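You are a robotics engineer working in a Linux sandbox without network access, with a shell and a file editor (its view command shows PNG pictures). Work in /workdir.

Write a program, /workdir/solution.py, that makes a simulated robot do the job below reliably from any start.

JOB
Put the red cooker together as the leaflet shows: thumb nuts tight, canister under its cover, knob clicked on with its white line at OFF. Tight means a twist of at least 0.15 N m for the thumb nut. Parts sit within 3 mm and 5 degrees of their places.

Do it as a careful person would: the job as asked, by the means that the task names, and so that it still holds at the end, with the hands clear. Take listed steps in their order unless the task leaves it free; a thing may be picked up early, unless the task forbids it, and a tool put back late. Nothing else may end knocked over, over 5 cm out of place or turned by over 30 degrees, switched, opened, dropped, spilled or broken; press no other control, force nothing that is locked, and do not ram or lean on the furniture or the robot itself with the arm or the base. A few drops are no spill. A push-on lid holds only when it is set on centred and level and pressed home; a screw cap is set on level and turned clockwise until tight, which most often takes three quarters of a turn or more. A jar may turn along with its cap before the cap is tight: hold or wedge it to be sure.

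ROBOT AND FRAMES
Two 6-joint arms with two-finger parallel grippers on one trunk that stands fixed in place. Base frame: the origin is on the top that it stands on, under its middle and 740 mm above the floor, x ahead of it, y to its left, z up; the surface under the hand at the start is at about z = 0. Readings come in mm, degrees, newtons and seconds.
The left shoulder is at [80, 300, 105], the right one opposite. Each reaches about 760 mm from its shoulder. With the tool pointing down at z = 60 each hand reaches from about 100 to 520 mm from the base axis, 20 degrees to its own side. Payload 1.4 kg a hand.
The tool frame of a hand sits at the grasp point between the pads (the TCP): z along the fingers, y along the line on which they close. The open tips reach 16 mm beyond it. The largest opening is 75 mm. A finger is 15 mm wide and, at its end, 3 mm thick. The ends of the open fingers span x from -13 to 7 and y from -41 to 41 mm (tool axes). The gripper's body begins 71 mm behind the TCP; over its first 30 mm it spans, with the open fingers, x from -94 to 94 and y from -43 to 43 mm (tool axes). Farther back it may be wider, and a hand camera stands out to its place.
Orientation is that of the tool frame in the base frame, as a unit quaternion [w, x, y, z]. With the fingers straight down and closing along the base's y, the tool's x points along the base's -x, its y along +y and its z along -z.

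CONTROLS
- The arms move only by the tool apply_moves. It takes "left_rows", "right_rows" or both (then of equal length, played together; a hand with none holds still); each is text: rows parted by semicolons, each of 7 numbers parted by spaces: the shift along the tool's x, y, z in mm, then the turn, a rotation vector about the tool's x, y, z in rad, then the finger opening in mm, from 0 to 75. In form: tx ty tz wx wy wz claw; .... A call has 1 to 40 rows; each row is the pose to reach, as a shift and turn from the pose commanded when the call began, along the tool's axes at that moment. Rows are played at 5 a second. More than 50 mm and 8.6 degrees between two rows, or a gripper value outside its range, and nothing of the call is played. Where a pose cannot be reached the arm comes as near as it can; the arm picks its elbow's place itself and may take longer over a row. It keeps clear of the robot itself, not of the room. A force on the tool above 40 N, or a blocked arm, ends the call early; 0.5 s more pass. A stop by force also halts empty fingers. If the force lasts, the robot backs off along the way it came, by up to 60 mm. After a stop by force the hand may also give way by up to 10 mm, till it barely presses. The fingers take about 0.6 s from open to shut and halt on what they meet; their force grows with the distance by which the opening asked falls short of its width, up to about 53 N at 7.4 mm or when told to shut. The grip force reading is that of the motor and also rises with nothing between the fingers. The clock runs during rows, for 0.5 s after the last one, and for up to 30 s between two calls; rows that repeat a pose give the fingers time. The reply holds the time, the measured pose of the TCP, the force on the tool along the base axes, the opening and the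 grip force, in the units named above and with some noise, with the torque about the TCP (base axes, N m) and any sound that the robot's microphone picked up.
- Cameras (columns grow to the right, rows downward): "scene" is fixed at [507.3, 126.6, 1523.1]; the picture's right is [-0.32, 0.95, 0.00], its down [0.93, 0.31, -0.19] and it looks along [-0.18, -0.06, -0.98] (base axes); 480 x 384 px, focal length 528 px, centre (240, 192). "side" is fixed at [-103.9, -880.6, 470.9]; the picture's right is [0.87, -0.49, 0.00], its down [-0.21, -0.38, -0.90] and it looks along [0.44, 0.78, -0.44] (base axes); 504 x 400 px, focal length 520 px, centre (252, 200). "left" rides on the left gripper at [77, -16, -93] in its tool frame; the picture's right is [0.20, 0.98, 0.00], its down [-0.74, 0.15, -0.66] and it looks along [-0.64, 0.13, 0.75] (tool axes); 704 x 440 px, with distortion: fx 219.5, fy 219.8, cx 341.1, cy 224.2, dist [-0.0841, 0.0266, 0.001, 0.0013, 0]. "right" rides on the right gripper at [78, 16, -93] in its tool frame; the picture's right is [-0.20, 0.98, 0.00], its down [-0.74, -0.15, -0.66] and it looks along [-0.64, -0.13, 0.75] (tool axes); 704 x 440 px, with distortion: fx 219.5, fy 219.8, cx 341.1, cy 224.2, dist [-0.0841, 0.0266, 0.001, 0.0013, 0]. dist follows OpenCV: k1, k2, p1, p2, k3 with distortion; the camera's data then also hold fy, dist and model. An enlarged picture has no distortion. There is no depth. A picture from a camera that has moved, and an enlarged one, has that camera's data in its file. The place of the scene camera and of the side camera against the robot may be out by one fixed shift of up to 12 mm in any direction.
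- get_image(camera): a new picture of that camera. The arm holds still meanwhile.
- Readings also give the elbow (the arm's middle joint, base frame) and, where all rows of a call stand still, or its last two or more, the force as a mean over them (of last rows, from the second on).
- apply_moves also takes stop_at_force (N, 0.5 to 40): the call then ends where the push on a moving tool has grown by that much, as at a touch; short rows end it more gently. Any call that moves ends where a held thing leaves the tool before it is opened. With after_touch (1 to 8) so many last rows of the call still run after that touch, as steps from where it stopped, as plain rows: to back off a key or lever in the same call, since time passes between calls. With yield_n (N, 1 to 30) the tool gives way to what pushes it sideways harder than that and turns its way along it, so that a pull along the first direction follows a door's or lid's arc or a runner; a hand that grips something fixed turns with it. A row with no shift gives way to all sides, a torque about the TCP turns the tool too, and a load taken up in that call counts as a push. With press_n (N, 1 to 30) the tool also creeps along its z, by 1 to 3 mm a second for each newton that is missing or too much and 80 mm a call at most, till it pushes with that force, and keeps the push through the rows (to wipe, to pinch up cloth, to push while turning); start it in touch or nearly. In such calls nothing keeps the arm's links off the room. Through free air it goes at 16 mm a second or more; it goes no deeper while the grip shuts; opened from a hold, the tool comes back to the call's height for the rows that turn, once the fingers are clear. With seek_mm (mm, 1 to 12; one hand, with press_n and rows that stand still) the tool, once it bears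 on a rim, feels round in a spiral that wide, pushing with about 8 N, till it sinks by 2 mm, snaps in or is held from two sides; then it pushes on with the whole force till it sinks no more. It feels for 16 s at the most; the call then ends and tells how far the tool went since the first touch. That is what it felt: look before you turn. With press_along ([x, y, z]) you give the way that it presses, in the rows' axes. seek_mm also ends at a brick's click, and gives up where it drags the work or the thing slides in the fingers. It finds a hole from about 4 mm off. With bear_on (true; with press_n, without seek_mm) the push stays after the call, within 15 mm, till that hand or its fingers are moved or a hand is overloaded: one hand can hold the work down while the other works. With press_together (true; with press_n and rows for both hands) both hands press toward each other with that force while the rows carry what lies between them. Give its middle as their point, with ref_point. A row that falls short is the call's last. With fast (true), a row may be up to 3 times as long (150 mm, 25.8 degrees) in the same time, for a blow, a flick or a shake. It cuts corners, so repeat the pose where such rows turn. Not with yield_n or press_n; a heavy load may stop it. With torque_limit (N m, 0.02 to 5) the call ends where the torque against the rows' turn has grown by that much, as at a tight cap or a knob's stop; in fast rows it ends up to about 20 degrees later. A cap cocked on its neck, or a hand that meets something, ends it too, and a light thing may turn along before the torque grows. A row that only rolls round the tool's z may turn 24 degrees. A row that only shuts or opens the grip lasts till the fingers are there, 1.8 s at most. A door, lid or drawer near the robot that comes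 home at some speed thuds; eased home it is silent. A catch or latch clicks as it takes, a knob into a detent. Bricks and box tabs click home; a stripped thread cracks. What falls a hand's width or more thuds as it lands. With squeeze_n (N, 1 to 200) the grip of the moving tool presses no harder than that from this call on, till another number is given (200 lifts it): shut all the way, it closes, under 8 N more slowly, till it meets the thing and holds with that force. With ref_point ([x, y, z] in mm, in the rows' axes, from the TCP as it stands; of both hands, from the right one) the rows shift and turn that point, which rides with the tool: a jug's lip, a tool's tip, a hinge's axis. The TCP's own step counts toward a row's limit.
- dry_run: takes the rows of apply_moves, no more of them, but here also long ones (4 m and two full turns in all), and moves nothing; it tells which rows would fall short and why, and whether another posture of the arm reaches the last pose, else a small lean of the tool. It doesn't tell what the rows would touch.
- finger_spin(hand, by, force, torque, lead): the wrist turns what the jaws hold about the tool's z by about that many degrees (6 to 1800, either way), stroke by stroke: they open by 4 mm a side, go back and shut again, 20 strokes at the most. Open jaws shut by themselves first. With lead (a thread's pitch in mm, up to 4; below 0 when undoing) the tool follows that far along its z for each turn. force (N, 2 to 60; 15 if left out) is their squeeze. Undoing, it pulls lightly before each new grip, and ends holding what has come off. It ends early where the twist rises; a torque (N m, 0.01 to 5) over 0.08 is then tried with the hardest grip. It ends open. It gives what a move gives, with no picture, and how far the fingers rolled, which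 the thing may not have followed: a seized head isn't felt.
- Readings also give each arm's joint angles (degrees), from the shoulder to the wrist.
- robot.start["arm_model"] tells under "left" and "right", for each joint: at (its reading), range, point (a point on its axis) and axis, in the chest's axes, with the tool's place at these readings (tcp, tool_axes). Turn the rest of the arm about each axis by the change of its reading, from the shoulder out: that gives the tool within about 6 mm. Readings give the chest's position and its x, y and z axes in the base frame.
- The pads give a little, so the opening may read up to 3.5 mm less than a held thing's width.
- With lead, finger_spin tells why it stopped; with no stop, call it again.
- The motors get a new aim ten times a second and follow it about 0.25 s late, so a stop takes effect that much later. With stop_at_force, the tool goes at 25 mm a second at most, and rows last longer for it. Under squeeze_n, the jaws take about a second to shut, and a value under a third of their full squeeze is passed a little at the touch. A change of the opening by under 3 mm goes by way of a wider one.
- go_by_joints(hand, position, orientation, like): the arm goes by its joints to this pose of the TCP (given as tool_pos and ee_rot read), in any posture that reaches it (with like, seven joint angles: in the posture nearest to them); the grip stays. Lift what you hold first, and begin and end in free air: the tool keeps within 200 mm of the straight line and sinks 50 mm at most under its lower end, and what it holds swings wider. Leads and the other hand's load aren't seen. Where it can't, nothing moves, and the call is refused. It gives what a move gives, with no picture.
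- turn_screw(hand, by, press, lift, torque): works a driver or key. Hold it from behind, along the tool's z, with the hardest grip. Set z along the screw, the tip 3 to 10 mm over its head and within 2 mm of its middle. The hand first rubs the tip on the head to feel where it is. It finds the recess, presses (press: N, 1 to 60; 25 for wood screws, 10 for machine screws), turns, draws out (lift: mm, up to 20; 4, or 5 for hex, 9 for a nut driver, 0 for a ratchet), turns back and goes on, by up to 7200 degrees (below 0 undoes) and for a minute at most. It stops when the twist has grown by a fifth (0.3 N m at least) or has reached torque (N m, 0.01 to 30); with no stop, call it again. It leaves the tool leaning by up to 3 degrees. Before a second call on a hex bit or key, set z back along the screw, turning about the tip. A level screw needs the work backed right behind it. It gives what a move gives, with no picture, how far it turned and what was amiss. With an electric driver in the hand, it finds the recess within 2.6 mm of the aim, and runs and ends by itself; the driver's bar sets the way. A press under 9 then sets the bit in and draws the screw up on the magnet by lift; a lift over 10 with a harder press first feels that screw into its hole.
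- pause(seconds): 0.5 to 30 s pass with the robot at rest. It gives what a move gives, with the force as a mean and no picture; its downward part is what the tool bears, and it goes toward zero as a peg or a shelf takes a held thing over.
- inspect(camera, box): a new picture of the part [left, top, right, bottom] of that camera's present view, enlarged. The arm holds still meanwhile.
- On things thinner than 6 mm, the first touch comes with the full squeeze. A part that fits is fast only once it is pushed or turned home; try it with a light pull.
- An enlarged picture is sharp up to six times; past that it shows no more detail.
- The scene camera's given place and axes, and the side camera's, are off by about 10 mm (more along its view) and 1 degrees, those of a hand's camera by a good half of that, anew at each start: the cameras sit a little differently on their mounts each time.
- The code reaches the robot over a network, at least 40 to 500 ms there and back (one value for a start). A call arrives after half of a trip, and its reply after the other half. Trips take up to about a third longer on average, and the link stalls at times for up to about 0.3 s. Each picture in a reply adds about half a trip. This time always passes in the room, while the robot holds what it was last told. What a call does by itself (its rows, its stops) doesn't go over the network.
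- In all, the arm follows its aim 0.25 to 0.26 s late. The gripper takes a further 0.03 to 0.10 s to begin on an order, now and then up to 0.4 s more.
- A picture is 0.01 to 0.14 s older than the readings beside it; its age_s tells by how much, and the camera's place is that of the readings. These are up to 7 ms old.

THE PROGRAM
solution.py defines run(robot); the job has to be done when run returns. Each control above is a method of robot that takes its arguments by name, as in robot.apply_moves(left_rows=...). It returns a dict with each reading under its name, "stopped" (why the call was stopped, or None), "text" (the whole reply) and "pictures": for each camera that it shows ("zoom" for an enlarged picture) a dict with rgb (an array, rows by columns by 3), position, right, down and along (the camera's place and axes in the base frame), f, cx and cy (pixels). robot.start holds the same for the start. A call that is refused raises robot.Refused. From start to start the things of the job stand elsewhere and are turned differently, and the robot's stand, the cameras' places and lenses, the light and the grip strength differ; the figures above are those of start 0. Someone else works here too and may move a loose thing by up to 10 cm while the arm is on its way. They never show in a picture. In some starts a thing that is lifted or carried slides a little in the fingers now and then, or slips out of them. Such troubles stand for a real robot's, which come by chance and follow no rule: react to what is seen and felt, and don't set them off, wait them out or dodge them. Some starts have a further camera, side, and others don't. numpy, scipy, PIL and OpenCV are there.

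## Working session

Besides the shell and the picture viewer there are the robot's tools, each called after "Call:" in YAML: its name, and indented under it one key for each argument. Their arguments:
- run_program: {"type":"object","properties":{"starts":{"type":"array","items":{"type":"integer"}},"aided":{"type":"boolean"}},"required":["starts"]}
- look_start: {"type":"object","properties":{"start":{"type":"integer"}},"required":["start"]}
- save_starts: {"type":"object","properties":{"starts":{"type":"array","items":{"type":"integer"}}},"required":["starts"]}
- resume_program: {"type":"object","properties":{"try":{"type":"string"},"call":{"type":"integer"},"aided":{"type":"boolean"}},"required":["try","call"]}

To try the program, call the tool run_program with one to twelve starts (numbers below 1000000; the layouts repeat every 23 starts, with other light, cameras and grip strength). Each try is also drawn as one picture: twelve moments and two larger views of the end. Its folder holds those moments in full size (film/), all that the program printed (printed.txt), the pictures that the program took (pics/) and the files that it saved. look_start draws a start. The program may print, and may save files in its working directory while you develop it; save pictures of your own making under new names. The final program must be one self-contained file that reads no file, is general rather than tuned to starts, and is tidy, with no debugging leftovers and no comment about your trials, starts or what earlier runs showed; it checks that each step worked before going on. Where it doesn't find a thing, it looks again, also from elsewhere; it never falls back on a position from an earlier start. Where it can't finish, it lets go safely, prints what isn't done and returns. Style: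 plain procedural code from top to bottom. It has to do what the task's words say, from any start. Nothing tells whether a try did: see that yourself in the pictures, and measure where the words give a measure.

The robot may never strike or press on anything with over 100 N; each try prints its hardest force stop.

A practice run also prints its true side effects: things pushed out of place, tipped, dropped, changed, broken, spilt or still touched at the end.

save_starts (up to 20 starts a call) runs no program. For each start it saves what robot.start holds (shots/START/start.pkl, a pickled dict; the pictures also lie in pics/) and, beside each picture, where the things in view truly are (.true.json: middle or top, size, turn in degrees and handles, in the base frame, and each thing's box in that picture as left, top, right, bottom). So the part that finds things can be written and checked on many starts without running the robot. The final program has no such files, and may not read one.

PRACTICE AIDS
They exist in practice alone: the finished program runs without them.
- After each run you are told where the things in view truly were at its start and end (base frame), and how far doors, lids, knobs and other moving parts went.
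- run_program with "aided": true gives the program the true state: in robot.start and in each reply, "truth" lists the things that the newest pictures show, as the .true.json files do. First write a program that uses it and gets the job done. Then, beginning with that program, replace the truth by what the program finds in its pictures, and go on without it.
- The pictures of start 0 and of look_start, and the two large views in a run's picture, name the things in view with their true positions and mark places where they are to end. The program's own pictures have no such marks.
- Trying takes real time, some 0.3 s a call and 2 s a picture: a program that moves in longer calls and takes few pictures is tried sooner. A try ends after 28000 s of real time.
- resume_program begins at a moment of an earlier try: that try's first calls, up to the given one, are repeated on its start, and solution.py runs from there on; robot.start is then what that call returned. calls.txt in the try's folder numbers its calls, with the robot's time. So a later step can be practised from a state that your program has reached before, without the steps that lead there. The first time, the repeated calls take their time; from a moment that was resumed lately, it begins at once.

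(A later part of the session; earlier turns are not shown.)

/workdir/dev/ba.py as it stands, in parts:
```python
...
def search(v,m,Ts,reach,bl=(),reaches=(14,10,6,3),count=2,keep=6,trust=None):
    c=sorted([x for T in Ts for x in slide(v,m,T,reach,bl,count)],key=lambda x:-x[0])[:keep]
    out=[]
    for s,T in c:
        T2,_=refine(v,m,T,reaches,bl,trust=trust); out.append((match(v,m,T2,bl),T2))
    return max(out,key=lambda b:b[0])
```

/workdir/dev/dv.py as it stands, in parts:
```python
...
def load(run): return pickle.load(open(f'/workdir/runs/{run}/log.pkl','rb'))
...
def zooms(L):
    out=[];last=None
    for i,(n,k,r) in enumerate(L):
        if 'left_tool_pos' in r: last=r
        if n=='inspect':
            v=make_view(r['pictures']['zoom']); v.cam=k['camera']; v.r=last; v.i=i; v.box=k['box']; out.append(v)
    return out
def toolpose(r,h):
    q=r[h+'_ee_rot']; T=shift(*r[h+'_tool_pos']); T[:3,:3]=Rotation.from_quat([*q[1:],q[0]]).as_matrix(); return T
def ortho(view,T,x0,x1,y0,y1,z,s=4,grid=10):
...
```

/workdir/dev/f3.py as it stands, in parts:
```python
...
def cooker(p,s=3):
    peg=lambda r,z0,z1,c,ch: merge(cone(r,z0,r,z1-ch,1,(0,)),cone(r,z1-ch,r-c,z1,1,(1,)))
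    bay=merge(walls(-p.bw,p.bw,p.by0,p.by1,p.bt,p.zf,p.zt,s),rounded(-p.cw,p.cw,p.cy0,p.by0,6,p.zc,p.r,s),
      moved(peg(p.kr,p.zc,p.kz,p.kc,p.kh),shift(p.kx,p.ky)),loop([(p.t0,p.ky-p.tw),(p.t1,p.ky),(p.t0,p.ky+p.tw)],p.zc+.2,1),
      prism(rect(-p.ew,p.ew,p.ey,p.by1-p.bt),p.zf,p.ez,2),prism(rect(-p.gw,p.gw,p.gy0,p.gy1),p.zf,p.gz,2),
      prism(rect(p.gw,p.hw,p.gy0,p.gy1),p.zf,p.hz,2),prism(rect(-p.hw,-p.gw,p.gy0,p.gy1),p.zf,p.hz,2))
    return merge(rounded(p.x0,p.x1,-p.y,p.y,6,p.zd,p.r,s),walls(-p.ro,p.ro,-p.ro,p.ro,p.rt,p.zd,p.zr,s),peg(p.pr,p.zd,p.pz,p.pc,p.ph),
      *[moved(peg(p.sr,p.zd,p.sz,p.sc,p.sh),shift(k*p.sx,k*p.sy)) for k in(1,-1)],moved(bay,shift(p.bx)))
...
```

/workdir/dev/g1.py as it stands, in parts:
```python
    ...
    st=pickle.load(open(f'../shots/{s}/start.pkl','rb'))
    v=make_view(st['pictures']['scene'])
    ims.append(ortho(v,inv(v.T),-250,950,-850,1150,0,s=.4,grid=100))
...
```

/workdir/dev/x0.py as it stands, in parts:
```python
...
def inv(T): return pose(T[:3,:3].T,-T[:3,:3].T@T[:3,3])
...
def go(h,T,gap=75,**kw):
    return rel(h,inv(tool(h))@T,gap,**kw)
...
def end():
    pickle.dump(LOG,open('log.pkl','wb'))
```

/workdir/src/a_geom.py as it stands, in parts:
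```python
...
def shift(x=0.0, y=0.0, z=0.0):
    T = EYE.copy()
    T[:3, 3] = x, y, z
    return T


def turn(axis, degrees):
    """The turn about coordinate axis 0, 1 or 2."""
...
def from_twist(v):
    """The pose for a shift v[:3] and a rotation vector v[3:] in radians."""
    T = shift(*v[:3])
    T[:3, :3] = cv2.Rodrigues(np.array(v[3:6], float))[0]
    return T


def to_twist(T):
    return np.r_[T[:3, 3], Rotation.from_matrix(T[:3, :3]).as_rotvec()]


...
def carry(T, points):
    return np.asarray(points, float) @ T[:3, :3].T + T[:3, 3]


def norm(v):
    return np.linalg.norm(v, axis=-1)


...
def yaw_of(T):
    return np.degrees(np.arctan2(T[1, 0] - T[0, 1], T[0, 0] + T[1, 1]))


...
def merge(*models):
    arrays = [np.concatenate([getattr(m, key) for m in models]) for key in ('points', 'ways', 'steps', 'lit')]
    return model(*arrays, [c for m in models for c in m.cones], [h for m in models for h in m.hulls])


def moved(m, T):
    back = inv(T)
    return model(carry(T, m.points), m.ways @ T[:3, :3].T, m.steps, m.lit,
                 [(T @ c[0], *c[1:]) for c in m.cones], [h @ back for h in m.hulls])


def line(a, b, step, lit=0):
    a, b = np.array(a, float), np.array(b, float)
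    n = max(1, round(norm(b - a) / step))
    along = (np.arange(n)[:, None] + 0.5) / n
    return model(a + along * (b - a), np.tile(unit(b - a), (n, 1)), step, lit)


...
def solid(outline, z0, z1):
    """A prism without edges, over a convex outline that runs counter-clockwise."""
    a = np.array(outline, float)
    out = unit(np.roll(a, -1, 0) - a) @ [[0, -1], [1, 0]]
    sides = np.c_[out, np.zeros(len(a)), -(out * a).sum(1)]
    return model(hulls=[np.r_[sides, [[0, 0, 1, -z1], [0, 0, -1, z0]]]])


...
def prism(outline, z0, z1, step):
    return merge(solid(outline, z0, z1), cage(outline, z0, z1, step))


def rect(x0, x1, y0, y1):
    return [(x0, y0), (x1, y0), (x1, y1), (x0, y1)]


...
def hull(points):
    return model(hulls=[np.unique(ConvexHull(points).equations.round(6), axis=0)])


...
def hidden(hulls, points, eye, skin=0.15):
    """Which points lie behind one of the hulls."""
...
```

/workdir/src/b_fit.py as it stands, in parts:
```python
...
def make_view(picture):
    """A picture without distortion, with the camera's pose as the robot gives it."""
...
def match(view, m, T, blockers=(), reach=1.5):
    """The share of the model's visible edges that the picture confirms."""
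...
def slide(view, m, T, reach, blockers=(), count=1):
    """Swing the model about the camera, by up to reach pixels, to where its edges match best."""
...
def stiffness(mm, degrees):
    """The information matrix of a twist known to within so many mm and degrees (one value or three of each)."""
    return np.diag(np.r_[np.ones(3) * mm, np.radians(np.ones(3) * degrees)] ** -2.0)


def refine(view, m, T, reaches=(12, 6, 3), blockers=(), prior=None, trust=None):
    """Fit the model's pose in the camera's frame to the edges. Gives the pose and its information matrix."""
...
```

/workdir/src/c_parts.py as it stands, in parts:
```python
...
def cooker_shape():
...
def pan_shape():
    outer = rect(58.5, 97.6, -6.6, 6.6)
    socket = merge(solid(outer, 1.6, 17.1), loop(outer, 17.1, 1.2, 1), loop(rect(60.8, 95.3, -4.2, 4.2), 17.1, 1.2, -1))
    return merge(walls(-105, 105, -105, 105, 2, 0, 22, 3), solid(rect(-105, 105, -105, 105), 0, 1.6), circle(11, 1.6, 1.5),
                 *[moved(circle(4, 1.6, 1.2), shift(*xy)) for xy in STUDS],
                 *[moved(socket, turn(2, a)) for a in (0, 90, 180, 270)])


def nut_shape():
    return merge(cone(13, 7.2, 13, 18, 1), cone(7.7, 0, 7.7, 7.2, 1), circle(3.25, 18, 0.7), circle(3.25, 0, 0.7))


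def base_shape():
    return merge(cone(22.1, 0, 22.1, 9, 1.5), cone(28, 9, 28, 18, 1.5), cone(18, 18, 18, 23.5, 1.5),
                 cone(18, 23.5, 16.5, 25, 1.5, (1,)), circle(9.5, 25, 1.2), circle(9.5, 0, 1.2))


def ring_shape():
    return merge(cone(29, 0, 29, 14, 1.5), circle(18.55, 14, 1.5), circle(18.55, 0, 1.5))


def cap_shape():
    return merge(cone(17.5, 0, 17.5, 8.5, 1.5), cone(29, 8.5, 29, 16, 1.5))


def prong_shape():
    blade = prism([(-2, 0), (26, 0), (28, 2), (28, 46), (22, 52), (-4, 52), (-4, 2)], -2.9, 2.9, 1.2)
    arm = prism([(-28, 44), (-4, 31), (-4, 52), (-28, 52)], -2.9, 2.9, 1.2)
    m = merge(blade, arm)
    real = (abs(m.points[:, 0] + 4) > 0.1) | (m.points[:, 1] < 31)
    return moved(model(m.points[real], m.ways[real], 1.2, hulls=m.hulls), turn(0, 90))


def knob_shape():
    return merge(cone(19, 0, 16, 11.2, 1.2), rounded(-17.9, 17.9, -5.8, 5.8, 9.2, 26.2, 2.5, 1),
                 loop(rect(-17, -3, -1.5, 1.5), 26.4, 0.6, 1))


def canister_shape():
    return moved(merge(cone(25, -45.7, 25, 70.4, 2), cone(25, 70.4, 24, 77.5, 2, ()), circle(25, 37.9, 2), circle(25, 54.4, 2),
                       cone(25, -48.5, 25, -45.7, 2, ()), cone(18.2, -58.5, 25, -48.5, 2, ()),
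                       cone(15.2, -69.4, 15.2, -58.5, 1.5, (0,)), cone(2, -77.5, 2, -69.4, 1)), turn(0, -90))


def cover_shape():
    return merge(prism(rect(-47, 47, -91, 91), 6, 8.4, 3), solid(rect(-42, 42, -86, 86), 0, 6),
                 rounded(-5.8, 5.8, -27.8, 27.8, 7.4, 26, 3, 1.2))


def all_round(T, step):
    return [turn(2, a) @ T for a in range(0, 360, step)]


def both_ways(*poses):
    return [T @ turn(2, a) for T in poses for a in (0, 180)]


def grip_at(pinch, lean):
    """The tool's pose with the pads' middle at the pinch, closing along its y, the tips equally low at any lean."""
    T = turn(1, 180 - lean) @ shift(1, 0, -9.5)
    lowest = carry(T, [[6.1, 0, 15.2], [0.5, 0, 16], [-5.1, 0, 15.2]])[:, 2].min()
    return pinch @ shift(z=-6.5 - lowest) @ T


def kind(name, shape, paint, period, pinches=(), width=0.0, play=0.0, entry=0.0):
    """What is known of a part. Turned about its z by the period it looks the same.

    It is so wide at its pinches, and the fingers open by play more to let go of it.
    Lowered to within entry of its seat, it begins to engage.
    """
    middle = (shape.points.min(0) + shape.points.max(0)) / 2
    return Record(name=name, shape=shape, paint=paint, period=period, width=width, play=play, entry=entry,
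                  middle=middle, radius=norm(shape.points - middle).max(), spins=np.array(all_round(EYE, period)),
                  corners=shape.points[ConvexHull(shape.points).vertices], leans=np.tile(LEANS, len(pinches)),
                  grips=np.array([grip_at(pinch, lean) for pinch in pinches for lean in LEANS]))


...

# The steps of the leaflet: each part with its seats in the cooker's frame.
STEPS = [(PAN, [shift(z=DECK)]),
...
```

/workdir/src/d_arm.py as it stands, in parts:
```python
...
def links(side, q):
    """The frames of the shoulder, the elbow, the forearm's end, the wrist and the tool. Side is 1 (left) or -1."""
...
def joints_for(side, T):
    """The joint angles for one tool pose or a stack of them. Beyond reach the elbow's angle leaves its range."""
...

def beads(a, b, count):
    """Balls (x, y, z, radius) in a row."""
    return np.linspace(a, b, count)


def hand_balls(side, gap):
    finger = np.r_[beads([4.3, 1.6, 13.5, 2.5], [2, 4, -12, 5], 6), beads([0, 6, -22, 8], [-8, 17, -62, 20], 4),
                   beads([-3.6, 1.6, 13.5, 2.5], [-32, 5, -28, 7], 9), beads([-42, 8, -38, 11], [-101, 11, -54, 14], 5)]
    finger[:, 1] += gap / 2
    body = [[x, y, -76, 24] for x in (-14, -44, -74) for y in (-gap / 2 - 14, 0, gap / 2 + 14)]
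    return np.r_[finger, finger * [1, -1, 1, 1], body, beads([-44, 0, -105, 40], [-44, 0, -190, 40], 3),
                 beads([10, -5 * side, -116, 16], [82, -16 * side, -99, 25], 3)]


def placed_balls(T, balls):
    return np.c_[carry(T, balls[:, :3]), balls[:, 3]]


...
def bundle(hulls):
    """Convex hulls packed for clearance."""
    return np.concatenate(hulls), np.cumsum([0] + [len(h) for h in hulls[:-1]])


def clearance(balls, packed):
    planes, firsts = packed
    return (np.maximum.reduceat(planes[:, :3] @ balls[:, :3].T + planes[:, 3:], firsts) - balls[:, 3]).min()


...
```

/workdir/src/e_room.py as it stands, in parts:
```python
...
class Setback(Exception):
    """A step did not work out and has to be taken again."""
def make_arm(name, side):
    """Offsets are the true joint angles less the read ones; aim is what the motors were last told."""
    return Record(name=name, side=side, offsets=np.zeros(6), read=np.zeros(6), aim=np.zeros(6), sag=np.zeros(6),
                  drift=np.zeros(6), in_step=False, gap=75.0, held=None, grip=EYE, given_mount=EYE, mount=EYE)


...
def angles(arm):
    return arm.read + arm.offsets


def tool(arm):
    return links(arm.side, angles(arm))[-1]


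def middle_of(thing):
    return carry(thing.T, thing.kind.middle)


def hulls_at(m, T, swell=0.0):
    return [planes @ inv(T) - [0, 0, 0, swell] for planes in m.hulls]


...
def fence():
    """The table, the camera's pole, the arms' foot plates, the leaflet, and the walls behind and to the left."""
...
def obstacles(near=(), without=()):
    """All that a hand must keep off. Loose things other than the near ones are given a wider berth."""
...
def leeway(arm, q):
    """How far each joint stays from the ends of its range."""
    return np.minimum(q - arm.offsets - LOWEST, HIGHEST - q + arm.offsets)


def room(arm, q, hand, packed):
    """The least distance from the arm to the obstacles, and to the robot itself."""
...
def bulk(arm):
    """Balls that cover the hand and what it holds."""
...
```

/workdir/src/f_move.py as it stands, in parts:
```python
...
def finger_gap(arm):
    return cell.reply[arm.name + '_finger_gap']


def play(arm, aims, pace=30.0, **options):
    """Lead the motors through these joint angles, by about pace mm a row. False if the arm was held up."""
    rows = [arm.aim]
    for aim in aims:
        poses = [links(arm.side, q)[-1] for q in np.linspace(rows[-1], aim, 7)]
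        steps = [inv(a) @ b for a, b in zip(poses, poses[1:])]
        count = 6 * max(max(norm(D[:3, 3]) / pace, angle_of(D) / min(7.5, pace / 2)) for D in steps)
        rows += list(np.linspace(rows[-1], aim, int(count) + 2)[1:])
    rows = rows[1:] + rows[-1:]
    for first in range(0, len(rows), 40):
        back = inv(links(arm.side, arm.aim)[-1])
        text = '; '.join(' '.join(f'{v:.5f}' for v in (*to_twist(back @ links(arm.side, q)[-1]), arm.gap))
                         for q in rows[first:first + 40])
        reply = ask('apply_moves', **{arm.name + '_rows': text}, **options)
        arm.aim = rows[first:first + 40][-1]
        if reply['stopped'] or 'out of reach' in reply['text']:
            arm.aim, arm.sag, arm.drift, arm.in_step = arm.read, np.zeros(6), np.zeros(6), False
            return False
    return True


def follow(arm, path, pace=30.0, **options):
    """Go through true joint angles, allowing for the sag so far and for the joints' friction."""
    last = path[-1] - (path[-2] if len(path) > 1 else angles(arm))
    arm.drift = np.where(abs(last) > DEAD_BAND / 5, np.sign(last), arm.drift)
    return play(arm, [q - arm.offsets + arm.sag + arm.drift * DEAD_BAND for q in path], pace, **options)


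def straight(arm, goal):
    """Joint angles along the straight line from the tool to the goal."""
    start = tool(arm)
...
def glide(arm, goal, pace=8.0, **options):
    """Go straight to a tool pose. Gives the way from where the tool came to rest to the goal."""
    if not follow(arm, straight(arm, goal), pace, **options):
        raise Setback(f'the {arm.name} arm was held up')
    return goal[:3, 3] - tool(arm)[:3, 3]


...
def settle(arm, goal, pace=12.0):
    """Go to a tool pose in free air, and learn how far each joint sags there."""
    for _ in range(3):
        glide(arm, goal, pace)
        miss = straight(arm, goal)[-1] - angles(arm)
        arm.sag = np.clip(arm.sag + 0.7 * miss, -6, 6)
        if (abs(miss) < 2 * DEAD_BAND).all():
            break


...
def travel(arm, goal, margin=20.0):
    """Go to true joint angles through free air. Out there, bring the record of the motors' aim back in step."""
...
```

```bash
cd /workdir && cat >> src/c_parts.py <<'EOF'
EOF
python3 - <<'EOF'
p='/workdir/src/d_arm.py'; s=open(p).read()
s=s.replace("def beads(a, b, count):",'''def finger_edges(gap):
    corners = [((6.1, 0, 15.4), (6.5, 0, -12)), ((6.1, 0, 15.4), (-5.1, 0, 15.3)), ((-5.1, 0, 15.3), (-21, 0, -4.9)),
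               ((6.5, 2.95, 15.4), (6.8, 7.7, -11.8)), ((6.8, 7.7, -11.8), (7.1, 19.4, -40))]
    return merge(*[line(*(np.array(pair) + [0, gap / 2, 0]) * [1, s, 1], 0.8) for pair in corners for s in (1, -1)])


def finger_hulls(gap):
    """The fingers and the gripper's body, a little oversize, as things that hide others."""
    tip = np.array([[x, y, z] for z, back, thick in ((17, -7, 4), (-13, -29, 9)) for x in (back, 8) for y in (-1, thick)])
    root = np.array([[x, y, z] for z, back, thick in ((-11, -27, 9), (-60, -90, 31)) for x in (back, 8) for y in (-1, thick)])
    return merge(*[hull((piece + [0, gap / 2, 0]) * [1, s, 1]) for piece in (tip, root) for s in (1, -1)],
                 solid(rect(-110, 12, -gap / 2 - 34, gap / 2 + 34), -100, -55))


def beads(a, b, count):''')
open(p,'w').write(s)
EOF
cd dev && cat > g3.py <<'EOF'
from ba import *
L=load('008_start4'); Z=[v for v in zooms(L) if v.cam=='side']; ims=[]
for v,v2,P in ((Z[0],Z[1],shift(0,-37.5,0)@turn(0,-90)),(Z[4],Z[5],shift(7,0,0)@turn(2,90)@turn(0,-90)),(Z[2],Z[3],shift(-45,0,0)@turn(2,90)@turn(0,-90))):
    T0=inv(v.T)@toolpose(v.r,'right'); m=finger_edges(75)
    s,T=search(v2,m,[T0@turn(2,a)@turn(1,b) for a in(-4,0,4) for b in (-4,0,4)],130,trust=stiffness(10,3),keep=12); print(s,to_twist(inv(T0)@T))
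    ims.append(ortho(v,T@P,-120,120,-30,190,0,s=2.6))
cv2.imwrite('../tmp/a.png',np.hstack(ims))
EOF
python3 g3.py
```

```text
0.6037622832752613 [-4.31 -7.12  5.81 -0.03 -0.05  0.03]
0.6719530556273314 [16.86 -0.82 -1.43  0.06 -0.02  0.03]
0.3341989599711991 [-18.64   2.99  -2.86  -0.06  -0.05   0.03]
```

View /workdir/tmp/a.png

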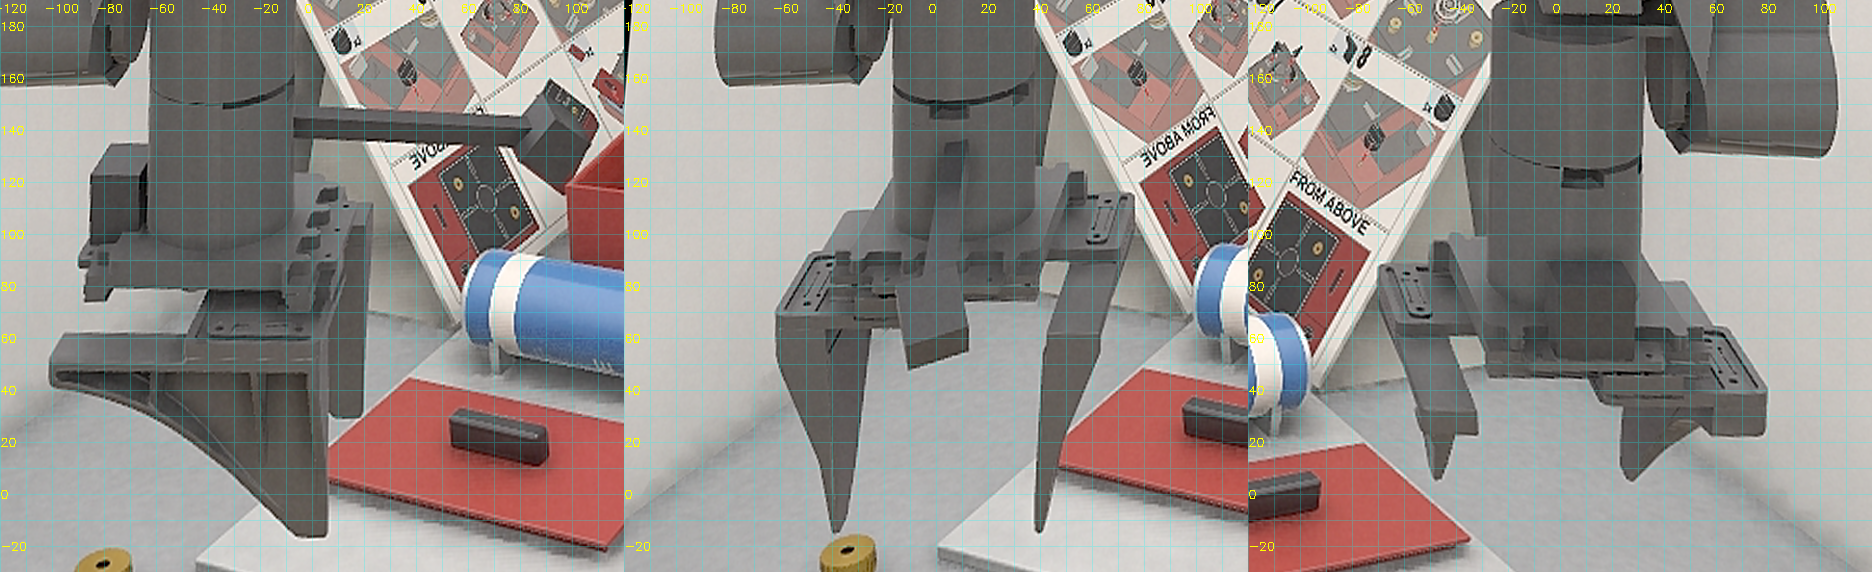

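```bash
cd /workdir && python3 - <<'EOF'
def sub(p,a,b):
    s=open(p).read(); assert a in s,(p,a); open(p,'w').write(s.replace(a,b))
def between(p,a,b,new):
    s=open(p).read(); i=s.index(a); j=s.index(b,i) if b else len(s); open(p,'w').write(s[:i]+new+s[j:])
open('dev/ed.py','w').write('''import glob
def _p(p): return glob.glob('/workdir/src/'+p+'_*.py')[0] if len(p)==1 else p
def sub(p,a,b):
    p=_p(p); s=open(p).read(); assert a in s,(p,a); open(p,'w').write(s.replace(a,b))
def between(p,a,b,new):
    p=_p(p); s=open(p).read(); i=s.index(a); j=s.index(b,i) if b else len(s); open(p,'w').write(s[:i]+new+s[j:])
def func(new):
    """replace the top-level function that new begins with"""
    import re
    name=re.match(r'def (\\w+)',new.lstrip()).group(1)
    for p in glob.glob('/workdir/src/*.py'):
        s=open(p).read(); m=re.search(r'^def '+name+r'\\(.*?(?=\\n\\n\\n\\S|\\n*\\Z)',s,re.S|re.M)
        if m: open(p,'w').write(s[:m.start()]+new.strip()+s[m.end():]); return
    raise KeyError(name)
def drop(name):
    import re
    for p in glob.glob('/workdir/src/*.py'):
        s=open(p).read(); m=re.search(r'^def '+name+r'\\(.*?(\\n\\n\\n(?=\\S)|\\Z)',s,re.S|re.M)
        if m: open(p,'w').write((s[:m.start()]+s[m.end():]).rstrip()+'\\n'); return
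    raise KeyError(name)
''')
import sys; sys.path.insert(0,'dev')
from ed import *
func('''def hand_balls(side, gap):
    finger = np.r_[beads([4.3, 1.6, 13.5, 2.5], [2, 4, -12, 5], 6), beads([0, 6, -23, 7], [-4, 12, -50, 13], 3),
                   beads([-3.6, 1.6, 13.5, 2.5], [-32, 6, -28, 7], 9), beads([-44, 9, -38, 10], [-95, 11, -56, 13], 5),
                   beads([-5, 13, -63, 15], [-65, 13, -63, 15], 3)]
    finger[:, 1] += gap / 2
    body = [[x, y, -82, 24] for x in (-15, -44, -73) for y in (-22, 22)]
    return np.r_[finger, finger * [1, -1, 1, 1], body, beads([-44, 0, -110, 38], [-44, 0, -190, 38], 3),
                 beads([10, -5 * side, -116, 16], [82, -16 * side, -99, 25], 3)]''')
sub('c','''def kind(name, shape, paint, period, pinches=(), width=0.0, play=0.0, entry=0.0):''','''def kind(name, shape, paint, period, pinches, play=0.0, entry=0.0):''')
sub('c','''    It is so wide at its pinches, and the fingers open by play more to let go of it.''','''    Its pinches are listed by its width there, and the fingers open by play more to let go of it.''')
between('c','    return Record(name=name, shape','# The steps of','''    grips = [(grip_at(pinch, lean), lean, width) for width in pinches for pinch in pinches[width] for lean in LEANS]
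    return Record(name=name, shape=shape, paint=paint, period=period, play=play, entry=entry,
                  middle=middle, radius=norm(shape.points - middle).max(), spins=np.array(all_round(EYE, period)),
                  corners=shape.points[ConvexHull(shape.points).vertices], grips=np.array([g[0] for g in grips]),
                  leans=np.array([g[1] for g in grips]), widths=np.array([g[2] for g in grips]))


ACROSS = turn(2, 90)
COOKER = kind('cooker', cooker_shape(), 'red', 360, {})
BOARD = kind('board', prism(rect(-170, 170, -130, 130), 0, 8, 5), 'grey', 180, {})
PAN = kind('drip pan', pan_shape(), 'black', 180,
           {2: both_ways(*[turn(2, a) @ shift(x, 104, 14.5) for a in (0, 90) for x in (-26, 26)])}, 12, 20)
NUT = kind('thumb nut', nut_shape(), 'brass', ROUND, {26: [shift(z=13)]}, 10, 9)
BASE = kind('burner base', base_shape(), 'grey', ROUND, {56: [shift(z=13.5)]}, 12, 18)
RING = kind('flame ring', ring_shape(), 'brass', ROUND, {58: [shift(z=9.5)]}, 12, 7)
CAP = kind('burner cap', cap_shape(), 'black', ROUND, {58: [shift(z=14.5)]}, 12, 9)
PRONG = kind('pot prong', prong_shape(), 'black', 360, {5.8: both_ways(shift(11, 0, 38))}, 14, 16)
KNOB = kind('control knob', knob_shape(), 'black', 360,
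            {11.6: both_ways(shift(z=20)), 35.8: both_ways(shift(z=20) @ ACROSS)}, 14, 10)
CANISTER = kind('gas canister', canister_shape(), 'blue', 360, {50: both_ways(shift(0, 8, 2) @ ACROSS)}, 6, 60)
COVER = kind('canister cover', cover_shape(), 'red', 180, {11.6: [shift(z=18) @ ACROSS], 55.6: [shift(z=18)]}, 14, 7)

''')
sub('e','''aim=np.zeros(6), sag=np.zeros(6),
                  drift=np.zeros(6), in_step''','''aim=np.zeros(6), sag=np.zeros(6),
                  want=np.zeros(6), meant=np.zeros(6), drift=np.zeros(6), in_step''')
sub('f','''            arm.aim, arm.sag, arm.drift, arm.in_step = arm.read, np.zeros(6), np.zeros(6), False
''','''            start_afresh(arm)
''')
sub('f','''def play(arm''','''def start_afresh(arm):
    arm.aim = arm.meant = arm.want = arm.read
    arm.sag, arm.drift, arm.in_step = np.zeros(6), np.zeros(6), False


def play(arm''')
func('''def follow(arm, path, pace=30.0, **options):
    """Go through true joint angles, allowing for the sag so far and for the joints' friction."""
    aims = []
    for q in path:
        arm.want = q - arm.offsets
        arm.drift = np.clip(arm.drift + 3 * (arm.want + arm.sag - arm.meant), -DEAD_BAND, DEAD_BAND)
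        arm.meant = arm.want + arm.sag
        aims.append(np.clip(arm.meant + arm.drift, LOWEST + 0.5, HIGHEST - 0.5))
    return play(arm, aims, pace, **options)''')
func('''def straight(arm, goal, pace):
    """Joint angles along the straight line to the goal."""
    start = links(arm.side, arm.want + arm.offsets)[-1]
    way = to_twist(inv(start) @ goal)
    count = int(max(norm(way[:3]), 2 * np.degrees(norm(way[3:]))) / (0.7 * pace)) + 1
    path = joints_for(arm.side, np.array([start @ from_twist(way * k / count) for k in range(1, count + 1)]))
    if leeway(arm, path[-1]).min() < -1:
        raise Setback('the pose is out of reach')
    return path''')
sub('f','follow(arm, straight(arm, goal), pace','follow(arm, straight(arm, goal, pace), pace')
sub('f','miss = straight(arm, goal)[-1] - angles(arm)','miss = arm.want - arm.read')
EOF
cat > src/g_look.py <<'EOF'


# ---------------------------------------------------------------- looking

def eye_of(arm):
    """The true pose of a hand's camera or, with no arm, of the scene camera."""
    return tool(arm) @ arm.mount if arm else cell.scene


def picture_of(arm, box):
    """An enlarged picture, with the camera's true pose and with what stands in front of a hand's camera."""
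    reply = cell.robot.inspect(camera=arm.name if arm else 'scene', box=[int(v) for v in box])
    view = make_view(reply['pictures']['zoom'])
    view.arm, view.fingers = arm, []
    if arm:
        arm.read = view.read = joints_for(arm.side, view.T @ inv(arm.given_mount))
        view.fingers = hulls_at(finger_hulls(finger_gap(arm)), inv(arm.mount))
    view.T = eye_of(arm)
    return view


def snap(arm, points, border=0.0):
    """A picture that takes in the points and a border of so many mm round them."""
    lens = cell.robot.start['pictures'][arm.name if arm else 'scene']
    size = np.array(lens['rgb'].shape[1::-1])
    seen = carry(inv(eye_of(arm)), points)
    rays = np.concatenate([(seen[:, :2] + b) / np.maximum(seen[:, 2:], 20) for b in (border, -border)])
    rays = np.clip(rays, [-1.7, -1.1], [1.7, 0.55 if arm else 1.1])
    k1, k2 = lens.get('dist', np.zeros(2))[:2]
    square = (rays ** 2).sum(1, keepdims=True)
    pixels = np.clip([lens['cx'], lens['cy']] + lens['f'] * rays * (1 + k1 * square + k2 * square ** 2), 0, size)
    half = size / 2 * max((np.ptp(pixels, axis=0) / size).max(), 0.2)
    middle = np.clip((pixels.min(0) + pixels.max(0)) / 2, half, size - half)
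    return picture_of(arm, np.r_[middle - half, middle + half])


def blockers_in(view, things=()):
    hulls = list(view.fingers)
    for thing in things:
        held = view.arm and view.arm.held is thing
        hulls += hulls_at(thing.kind.shape, inv(view.arm.mount) @ view.arm.grip if held else inv(view.T) @ thing.T, 1.0)
    return hulls


def sight(view, m, guesses, reach, trust, behind=(), keep=5):
    """Fit a model within reach mm of any of the guesses. Gives its best pose, how well that matches, and how firmly."""
    blockers = blockers_in(view, behind)
    guesses = [inv(view.T) @ T for T in guesses]
    pixels = min(reach * view.f / max(carry(guesses[0], m.points.mean(0))[2], 100), 130)
    starts = [(score, T, guess) for guess in guesses for score, T in slide(view, m, guess, pixels, blockers, 2)]
    starts = sorted(starts, key=lambda start: -start[0])[:keep] + [(0, guesses[0], guesses[0])]
    fits = []
    for _, T, guess in starts:
        T, firmness = refine(view, m, T, (14, 9, 5, 3, 2) if pixels > 20 else (7, 4, 3, 2), blockers, guess, trust)
        fits.append(Record(score=match(view, m, T, blockers), T=view.T @ T, seen=T, firmness=firmness))
    return max(fits, key=lambda fit: fit.score)


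def mounted():
    return [thing for thing in cell.things if thing.place is not None]


def assembly():
    return merge(COOKER.shape, *[moved(thing.kind.shape, thing.place) for thing in mounted()])


def set_cooker(T):
    cell.cooker.T = T
    for thing in mounted():
        thing.T = T @ thing.place


# ---------------------------------------------------------------- calibration

def find_fingers(arm):
    """Work out where the camera sits on the hand from how it sees the fingers."""
    m = finger_edges(finger_gap(arm))
    view = snap(arm, carry(tool(arm), m.points), 12)
    view.fingers = []
    guesses = [view.T @ shift(z=depth) @ inv(arm.mount) for depth in range(-18, 19, 3)]
    return sight(view, m, guesses, 14, stiffness(6, 0.4), keep=8)


def weigh(fit, mm, degrees):
    """The square root of a fit's information matrix, allowing for a further error of so many mm and degrees."""
    spread = np.linalg.inv(fit.firmness + stiffness(50, 10)) + np.linalg.inv(stiffness(mm, degrees))
    return np.linalg.cholesky(np.linalg.inv(spread)).T


def adjust(sightings):
    """Find the cooker's pose, the joints' offsets and the cameras' poses that agree best with the sightings."""
    first = cell.cooker.T
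    spread = np.r_[100, 100, 20, 12, 12, 20, [0.02] * 3, np.tile([3] * 6 + [0.4] * 3 + [0.004] * 3, 2)]

    def misses(x):
        v = x * spread
        set_cooker(shift(*first[:2, 3] + v[:2]) @ turn(2, yaw_of(first) + v[2]))
        cell.scene = cell.given_scene @ from_twist(v[3:9])
        for arm, own in zip(cell.arms, (v[9:21], v[21:])):
            arm.offsets, arm.mount = own[:6], from_twist(own[6:]) @ arm.seen_mount
        out = [x]
        for view, fit in sightings:
            arm = view.arm
            eye = links(arm.side, view.read + arm.offsets)[-1] @ arm.mount if arm else cell.scene
            out.append(weigh(fit, 1.0, 0.25) @ to_twist(inv(eye @ fit.seen) @ cell.cooker.T))
        return np.concatenate(out)

    rough = least_squares(misses, np.zeros(len(spread))).x
    misses(least_squares(misses, rough, loss='cauchy', f_scale=3).x)


def lookouts(arm, points, count):
    """Postures, as unlike each other as can be, from which a hand's camera sees most of the points."""
    random = np.random.default_rng(0)
    packed, hand, screen = obstacles(), bulk(arm), hulls_at(finger_hulls(75), inv(arm.mount))
    x, y = points.mean(0)[:2] - [60, 300 * arm.side]
    bearing = -arm.side * np.degrees(np.arctan2(y, x))
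    found = []
    for q in random.uniform([bearing - 25, -25, 35, 45, 70, -100], [bearing + 25, 55, 115, 83, 110, 100], (4000, 6)):
        T = links(arm.side, q)[-1]
        if 150 < T[2, 3] < 260 and T[2, 2] < -0.6:
            seen = carry(inv(T @ arm.mount), points)
            inside = (abs(seen[:, 0]) < 1.2 * seen[:, 2]) & (abs(seen[:, 1] + 0.25 * seen[:, 2]) < 0.7 * seen[:, 2])
            share = np.mean(inside & ~hidden(screen, seen, np.zeros(3)))
            if share > 0.3 and leeway(arm, q).min() > 3 and min(np.subtract(room(arm, q, hand, packed), [50, 20])) > 0:
                found.append((share - norm(seen).mean() / 1500, q))
    found = np.array([q for _, q in sorted(found, key=lambda f: -f[0])[:8 * count]])
    chosen = list(found[:1])
    while 0 < len(chosen) < min(count, len(found)):
        chosen.append(found[norm((found[:, None] - chosen) * [1, 1, 1, 1, 2, 0.4]).min(1).argmax()])
    return chosen


def calibrate_mount(arm):
    """Look at the fingers against several backgrounds until two views agree."""
    fits = []
    for q in lookouts(arm, carry(cell.cooker.T, COOKER.shape.points[::10]), 5):
        travel(arm, q, 40)
        fits.append(find_fingers(arm))
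        best = max(fits, key=lambda fit: fit.score)
        if sum(norm(fit.seen[:3, 3] - best.seen[:3, 3]) < 1.2 for fit in fits) > 1:
            break
    arm.mount = arm.seen_mount = inv(best.seen)


def calibrate(arm, sightings):
    """Learn the arm's offsets from views of the cooker."""
    calibrate_mount(arm)
    views = []
    for q in lookouts(arm, carry(cell.cooker.T, COOKER.shape.points[::10]), 7):
        travel(arm, q, 40)
        ask('pause', seconds=0.5)
        views.append(snap(arm, carry(cell.cooker.T, COOKER.corners), 20))
    centre = shift(*COOKER.middle)
    swings = [turn(2, a) @ turn(0, b) @ turn(1, c) @ shift(z=h) for a in (0, -5, 5) for h in (0, -14, 14)
              for b, c in ((0, 0), (4, 0), (-4, 0), (0, 4), (0, -4))]
    for guesses, reach, trust in ((swings, 45, stiffness(30, 6)), ([EYE], 8, stiffness(4, 1))):
        fits = []
        for view in views:
            view.T = links(arm.side, view.read + arm.offsets)[-1] @ arm.mount
            fits.append(sight(view, COOKER.shape, [cell.cooker.T @ centre @ D @ inv(centre) for D in guesses], reach, trust))
            view.slopes = {}
        good = [(view, fit) for view, fit in zip(views, fits) if fit.score > 0.7 * max(f.score for f in fits)]
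        adjust(sightings + good)
    sightings += good
EOF
cat > src/i_plan.py <<'EOF'


# ---------------------------------------------------------------- choosing hands and grips

def wide_gap(width):
    return np.minimum(75.0, width + 20)


def strain(arm, poses, rise):
    """How awkward each tool pose is, together with a straight rise from it. Infinite if out of reach."""
    q = joints_for(arm.side, np.stack([poses, shift(z=rise) @ poses]))
    spare = leeway(arm, q).min(0) - [0, 0, 6, 0, 0, 2]
    cost = (np.maximum(0, 1 - spare / [10, 10, 30, 10, 10, 20]) ** 2).sum(-1) * 3 + ((q[0, ..., 4] - 90) / 45) ** 2
    return np.where(spare.min(-1) > 1.5, cost + (poses[..., 2, 1] / 0.3) ** 2, np.inf)


def crowding(arm, T, gap, packed):
    """How tight a tool pose is for the arm. Infinite if it would touch anything."""
    hand = hand_balls(arm.side, gap)
    outer, own = room(arm, joints_for(arm.side, T), hand, packed)
    if outer < -1.5 or own < 0:
        return np.inf
    body = clearance(placed_balls(T, hand[hand[:, 2] < -40]), packed)
    return max(0, 1 - outer / 3) + 2 * max(0, 1 - body / 14) + max(0, 1 - own / 12)


def grip_costs(arm, kind, T, grips, rise, gaps=None, packed=None, sweep=0):
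    """For each grip, the cost of holding a part at pose T with it, and the best of the poses that look like T.

    With a sweep, the hand also has to be able to turn the part clockwise by so many of its periods.
    """
    alike = T @ kind.spins
    poses = alike[:, None] @ grips
    costs = strain(arm, poses, rise)
    if packed is not None:
        for spin, grip in zip(*np.nonzero(np.isfinite(costs))):
            costs[spin, grip] += crowding(arm, poses[spin, grip], gaps[grip], packed)
    costs = np.max([np.roll(costs, k, 0) for k in range(sweep + 1)], 0)
    return costs.min(0), alike[costs.argmin(0)]


def lean_costs(kind):
    """A grip that leans little is best, and one across the part's narrowest side."""
    return ((kind.leans - 8) / 22.0) ** 2 + 1.0 * (kind.widths > kind.widths.min())


def lift_of(kind, T):
    """How far a part has to rise straight to come free."""
    return kind.entry + 5 if kind is PRONG or carry(T, kind.corners)[:, 2].max() > 66 else 12


def pick_costs(arm, thing, T):
    kind = thing.kind
    packed = obstacles(without=[thing], extra=hulls_at(kind.shape, T))
    return grip_costs(arm, kind, T, kind.grips, lift_of(kind, T), wide_gap(kind.widths), packed)


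def put_costs(arm, thing, T, seated, grips, widths):
    kind = thing.kind
    return grip_costs(arm, kind, T, grips, kind.entry + 6 if seated else 12, widths + kind.play, obstacles(without=[thing]),
                      3 if seated and kind is NUT else 0)


def plan_carry(thing, start, end, seated):
    """The best arm and grip to take a thing from start to end in one go."""
    kind, plans = thing.kind, []
    for arm in cell.arms:
        if np.isfinite(grip_costs(arm, kind, start, kind.grips, 0)[0] + grip_costs(arm, kind, end, kind.grips, 0)[0]).any():
            picks, starts = pick_costs(arm, thing, start)
            costs = picks + put_costs(arm, thing, end, seated, kind.grips, kind.widths)[0] + lean_costs(kind)
            k = costs.argmin()
            plans.append(Record(cost=costs[k], arm=arm, start=starts[k], end=end, grip=kind.grips[k], width=kind.widths[k]))
    return min(plans, key=lambda plan: plan.cost, default=Record(cost=np.inf))


def free_spots(thing):
    """Level places on the table or on a board where a thing can be set down."""
    kind, spots = thing.kind, []
    boards = [t for t in cell.things if t.kind is BOARD]
    packed = obstacles(without=[thing, *boards])
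    foot = -kind.corners[:, 2].min()
    reach = np.r_[np.ptp(kind.corners, axis=0)[:2] / 2 + 16, 0]
    patch = np.stack(np.meshgrid(*[np.linspace(-r, r, int(r / 8) + 1) for r in reach]), -1).reshape(-1, 3)
    for x in range(130, 521, 30):
        for y in middle_of(cell.cooker)[1] + np.arange(-480, 481, 30):
            for yaw in range(0, kind.period, 45):
                T = shift(x, y) @ turn(2, yaw)
                on = [(abs(carry(inv(board.T) @ T, patch)[:, :2]) < [170, 130]).all(1) for board in boards]
                height = 8 * any(inside.all() for inside in on)
                balls = np.c_[carry(shift(z=height + 10) @ T, patch), np.full(len(patch), 10)]
                if (height or not np.any(on)) and clearance(balls, packed) > 0:
                    spots.append(shift(z=height + foot) @ T)
    return spots


def plan_relay(thing, goal, stops, seated):
    """The best way to one of the stops, from where either hand can take the thing on to the goal."""
    kind = thing.kind

    def rough(T):
        return np.array([grip_costs(arm, kind, T, kind.grips, 15)[0] + lean_costs(kind) / 2 for arm in cell.arms])

    picks = np.array([pick_costs(arm, thing, thing.T)[0] for arm in cell.arms]) + lean_costs(kind) / 2
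    puts = np.array([put_costs(arm, thing, goal, True, kind.grips, kind.widths)[0] for arm in cell.arms]) + lean_costs(kind) / 2
    hopes = [(picks + c).min() + (puts + c).min() + norm(T[:3, 3] - thing.T[:3, 3]) / 1000
             for T, c in zip(stops, map(rough, stops))]
    best = Record(cost=np.inf)
    for rank, k in enumerate(np.argsort(hopes)[:25]):
        if hopes[k] + 0.1 * rank + 0.3 >= best.cost:
            break
        plan = plan_carry(thing, thing.T, stops[k], seated)
        plan.cost += plan_carry(thing, stops[k], goal, True).cost + norm(stops[k][:3, 3] - thing.T[:3, 3]) / 1000
        best = min(best, plan, key=lambda p: p.cost)
    return best
EOF
python3 - <<'EOF'
import sys; sys.path.insert(0,'/workdir/dev')
from ed import *
func('''def obstacles(without=(), extra=()):
    """All that a hand must keep off. Loose things are given a wider berth."""
    hulls = fence() + cell.fixtures + list(extra)
    for thing in cell.things:
        if not any(thing is t for t in (*without, *[arm.held for arm in cell.arms])):
            exact = thing.kind is COOKER or thing.kind is BOARD or thing.place is not None
            hulls += hulls_at(thing.kind.shape, thing.T, 0 if exact else 3)
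    return bundle(hulls)''')
between('/workdir/dev/g2.py',"    for k,seats in STEPS","    print(s,",'''    for k,seats in STEPS:
        seats=list(seats)
        while seats:
            th=[t for t in cell.things if t.kind is k and t.place is None][0]; o=[]
            ps=[plan_carry(th,th.T,cell.cooker.T@seat,True) for seat in seats]; i=int(np.argmax([min(p.cost,50)+(cell.cooker.T@s_)[0,3]/1000 for p,s_ in zip(ps,seats)])); p=ps[i]; seat=seats.pop(i)
            txt=k.name.split()[-1][:4]+' %.1f'%p.cost
            if p.cost>3:
                r=plan_relay(th,cell.cooker.T@seat,[cell.cooker.T@s_ for s_ in seats] if k is PRONG else free_spots(th),k is PRONG)
                txt+='[%.1f'%r.cost+(' %s %d,%d]'%(r.arm.name[0],*r.end[:2,3]) if r.cost<99 else ']')
            if p.cost>1.5: out.append(txt)
            th.place=seat; th.T=cell.cooker.T@seat
''')
EOF
cd dev && (python3 g2.py $(seq 0 11) > ../tmp/o1 & python3 g2.py $(seq 12 22) > ../tmp/o2; wait; cat ../tmp/o1 ../tmp/o2)
```

```text
0 pron inf[1.2 r 384,19] pron inf[1.3 r 320,87] pron 2.7 knob 4.0[0.8 r 190,-442] cani 2.4 7s
1 nut 11.7[0.3 r 160,-121] nut inf[0.3 r 160,-121] pron inf[0.5 l 395,219] cani 2.8 cove 2.3 9s
2 pron inf[0.6 r 343,2] pron inf[0.9 r 276,67] pron inf[inf] pron inf[inf] cani 2.4 6s
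3 pron inf[0.2 r 223,-34] pron inf[inf] pron inf[5.3 r 223,-34] knob 2.9 cani inf[inf] 6s
4 nut inf[0.4 r 160,-162] nut 2.4 pron inf[1.1 l 398,251] pron 2.0 pron 3.2[3.4 l 398,251] pron inf[inf] cani inf[3.1 r 160,137] 9s
5 pron inf[0.4 r 320,-50] pron inf[0.3 r 246,7] knob 3.4[1.3 r 250,-453] cani inf[4.4 r 130,-63] cove 5.5[5.0 r 340,-273] 9s
6 pron inf[0.7 r 365,21] pron inf[0.9 r 296,83] pron inf[inf] knob 3.3[0.8 r 250,-349] cani 2.4 5s
7 nut 2.4 nut inf[0.6 r 310,-104] cap 1.6 pron inf[0.6 l 396,207] knob 3.5[0.8 r 220,-134] cani 2.6 cove 3.0[0.4 r 370,-44] 8s
8 pron inf[0.4 r 320,-44] pron inf[0.3 r 237,-2] knob inf[1.5 r 280,-352] cani inf[4.8 r 130,-82] cove 5.1[4.8 r 280,-292] 8s
9 nut 5.7[6.1 r 400,-556] pron inf[1.7 r 364,-95] pron inf[0.6 r 296,-32] cani 2.4 9s
10 nut 1.9 nut 3.0 pron inf[0.9 r 372,56] pron 3.1[2.1 r 305,121] pron 1.8 knob 1.5 cani 2.7 4s
11 nut inf[0.3 r 160,-163] nut 5.3[0.4 r 160,-133] pron inf[1.1 l 389,249] pron 2.4 pron 3.3[3.2 l 389,249] pron inf[inf] cani inf[3.4 r 160,136] 10s
12 pron inf[1.2 r 388,7] pron inf[1.0 r 322,73] cani 2.5 7s
13 nut 7.0[0.4 r 160,-141] nut 2.0 pron inf[0.9 l 390,242] pron 3.3[3.2 l 390,242] pron inf[inf] knob 1.8 cani 4.7[3.3 r 130,128] 8s
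14 pron inf[0.6 r 359,8] pron inf[0.9 r 294,75] pron 2.1 pron 1.5 cani 2.4 5s
15 nut 2.0 nut 1.6 pron inf[1.9 r 394,71] pron 2.5 pron 2.6 pron 2.2 cani 3.0[3.3 r 280,-209] 5s
16 pron inf[0.6 r 357,8] pron inf[2.6 r 294,77] pron inf[2.7 r 357,8] cani 2.3 6s
17 pron inf[1.3 r 399,8] pron inf[1.6 r 338,78] pron 3.2[2.3 r 399,8] cani 2.5 6s
18 nut 2.0 nut inf[1.0 r 130,-93] pron inf[0.5 l 370,349] cani 2.4 7s
19 nut inf[0.3 r 160,-144] nut 4.1[0.4 r 160,-144] pron inf[1.7 l 409,239] pron 2.2 pron 3.3[3.3 l 409,239] pron inf[inf] knob 1.8 cani inf[4.5 r 160,125] 11s
20 nut 6.5[0.5 r 160,-166] nut 2.0 base 2.8 cap 2.0 pron 2.0 pron 1.5 pron 4.6[4.2 l 309,180] pron inf[inf] cani 5.4[3.3 r 130,133] 9s
21 nut inf[0.4 r 160,-153] nut 2.5 pron 4.3[0.6 l 372,259] pron 2.1 pron 3.3[3.2 l 372,259] pron inf[inf] cani inf[3.2 r 130,116] 11s
22 nut inf[0.4 r 160,-159] nut 3.1[0.4 r 160,-159] pron inf[0.8 l 387,253] pron 2.1 pron 3.3[3.2 l 387,253] pron inf[inf] knob 3.0[0.9 r 280,-279] cani inf[2.9 r 310,-99] 11s
```

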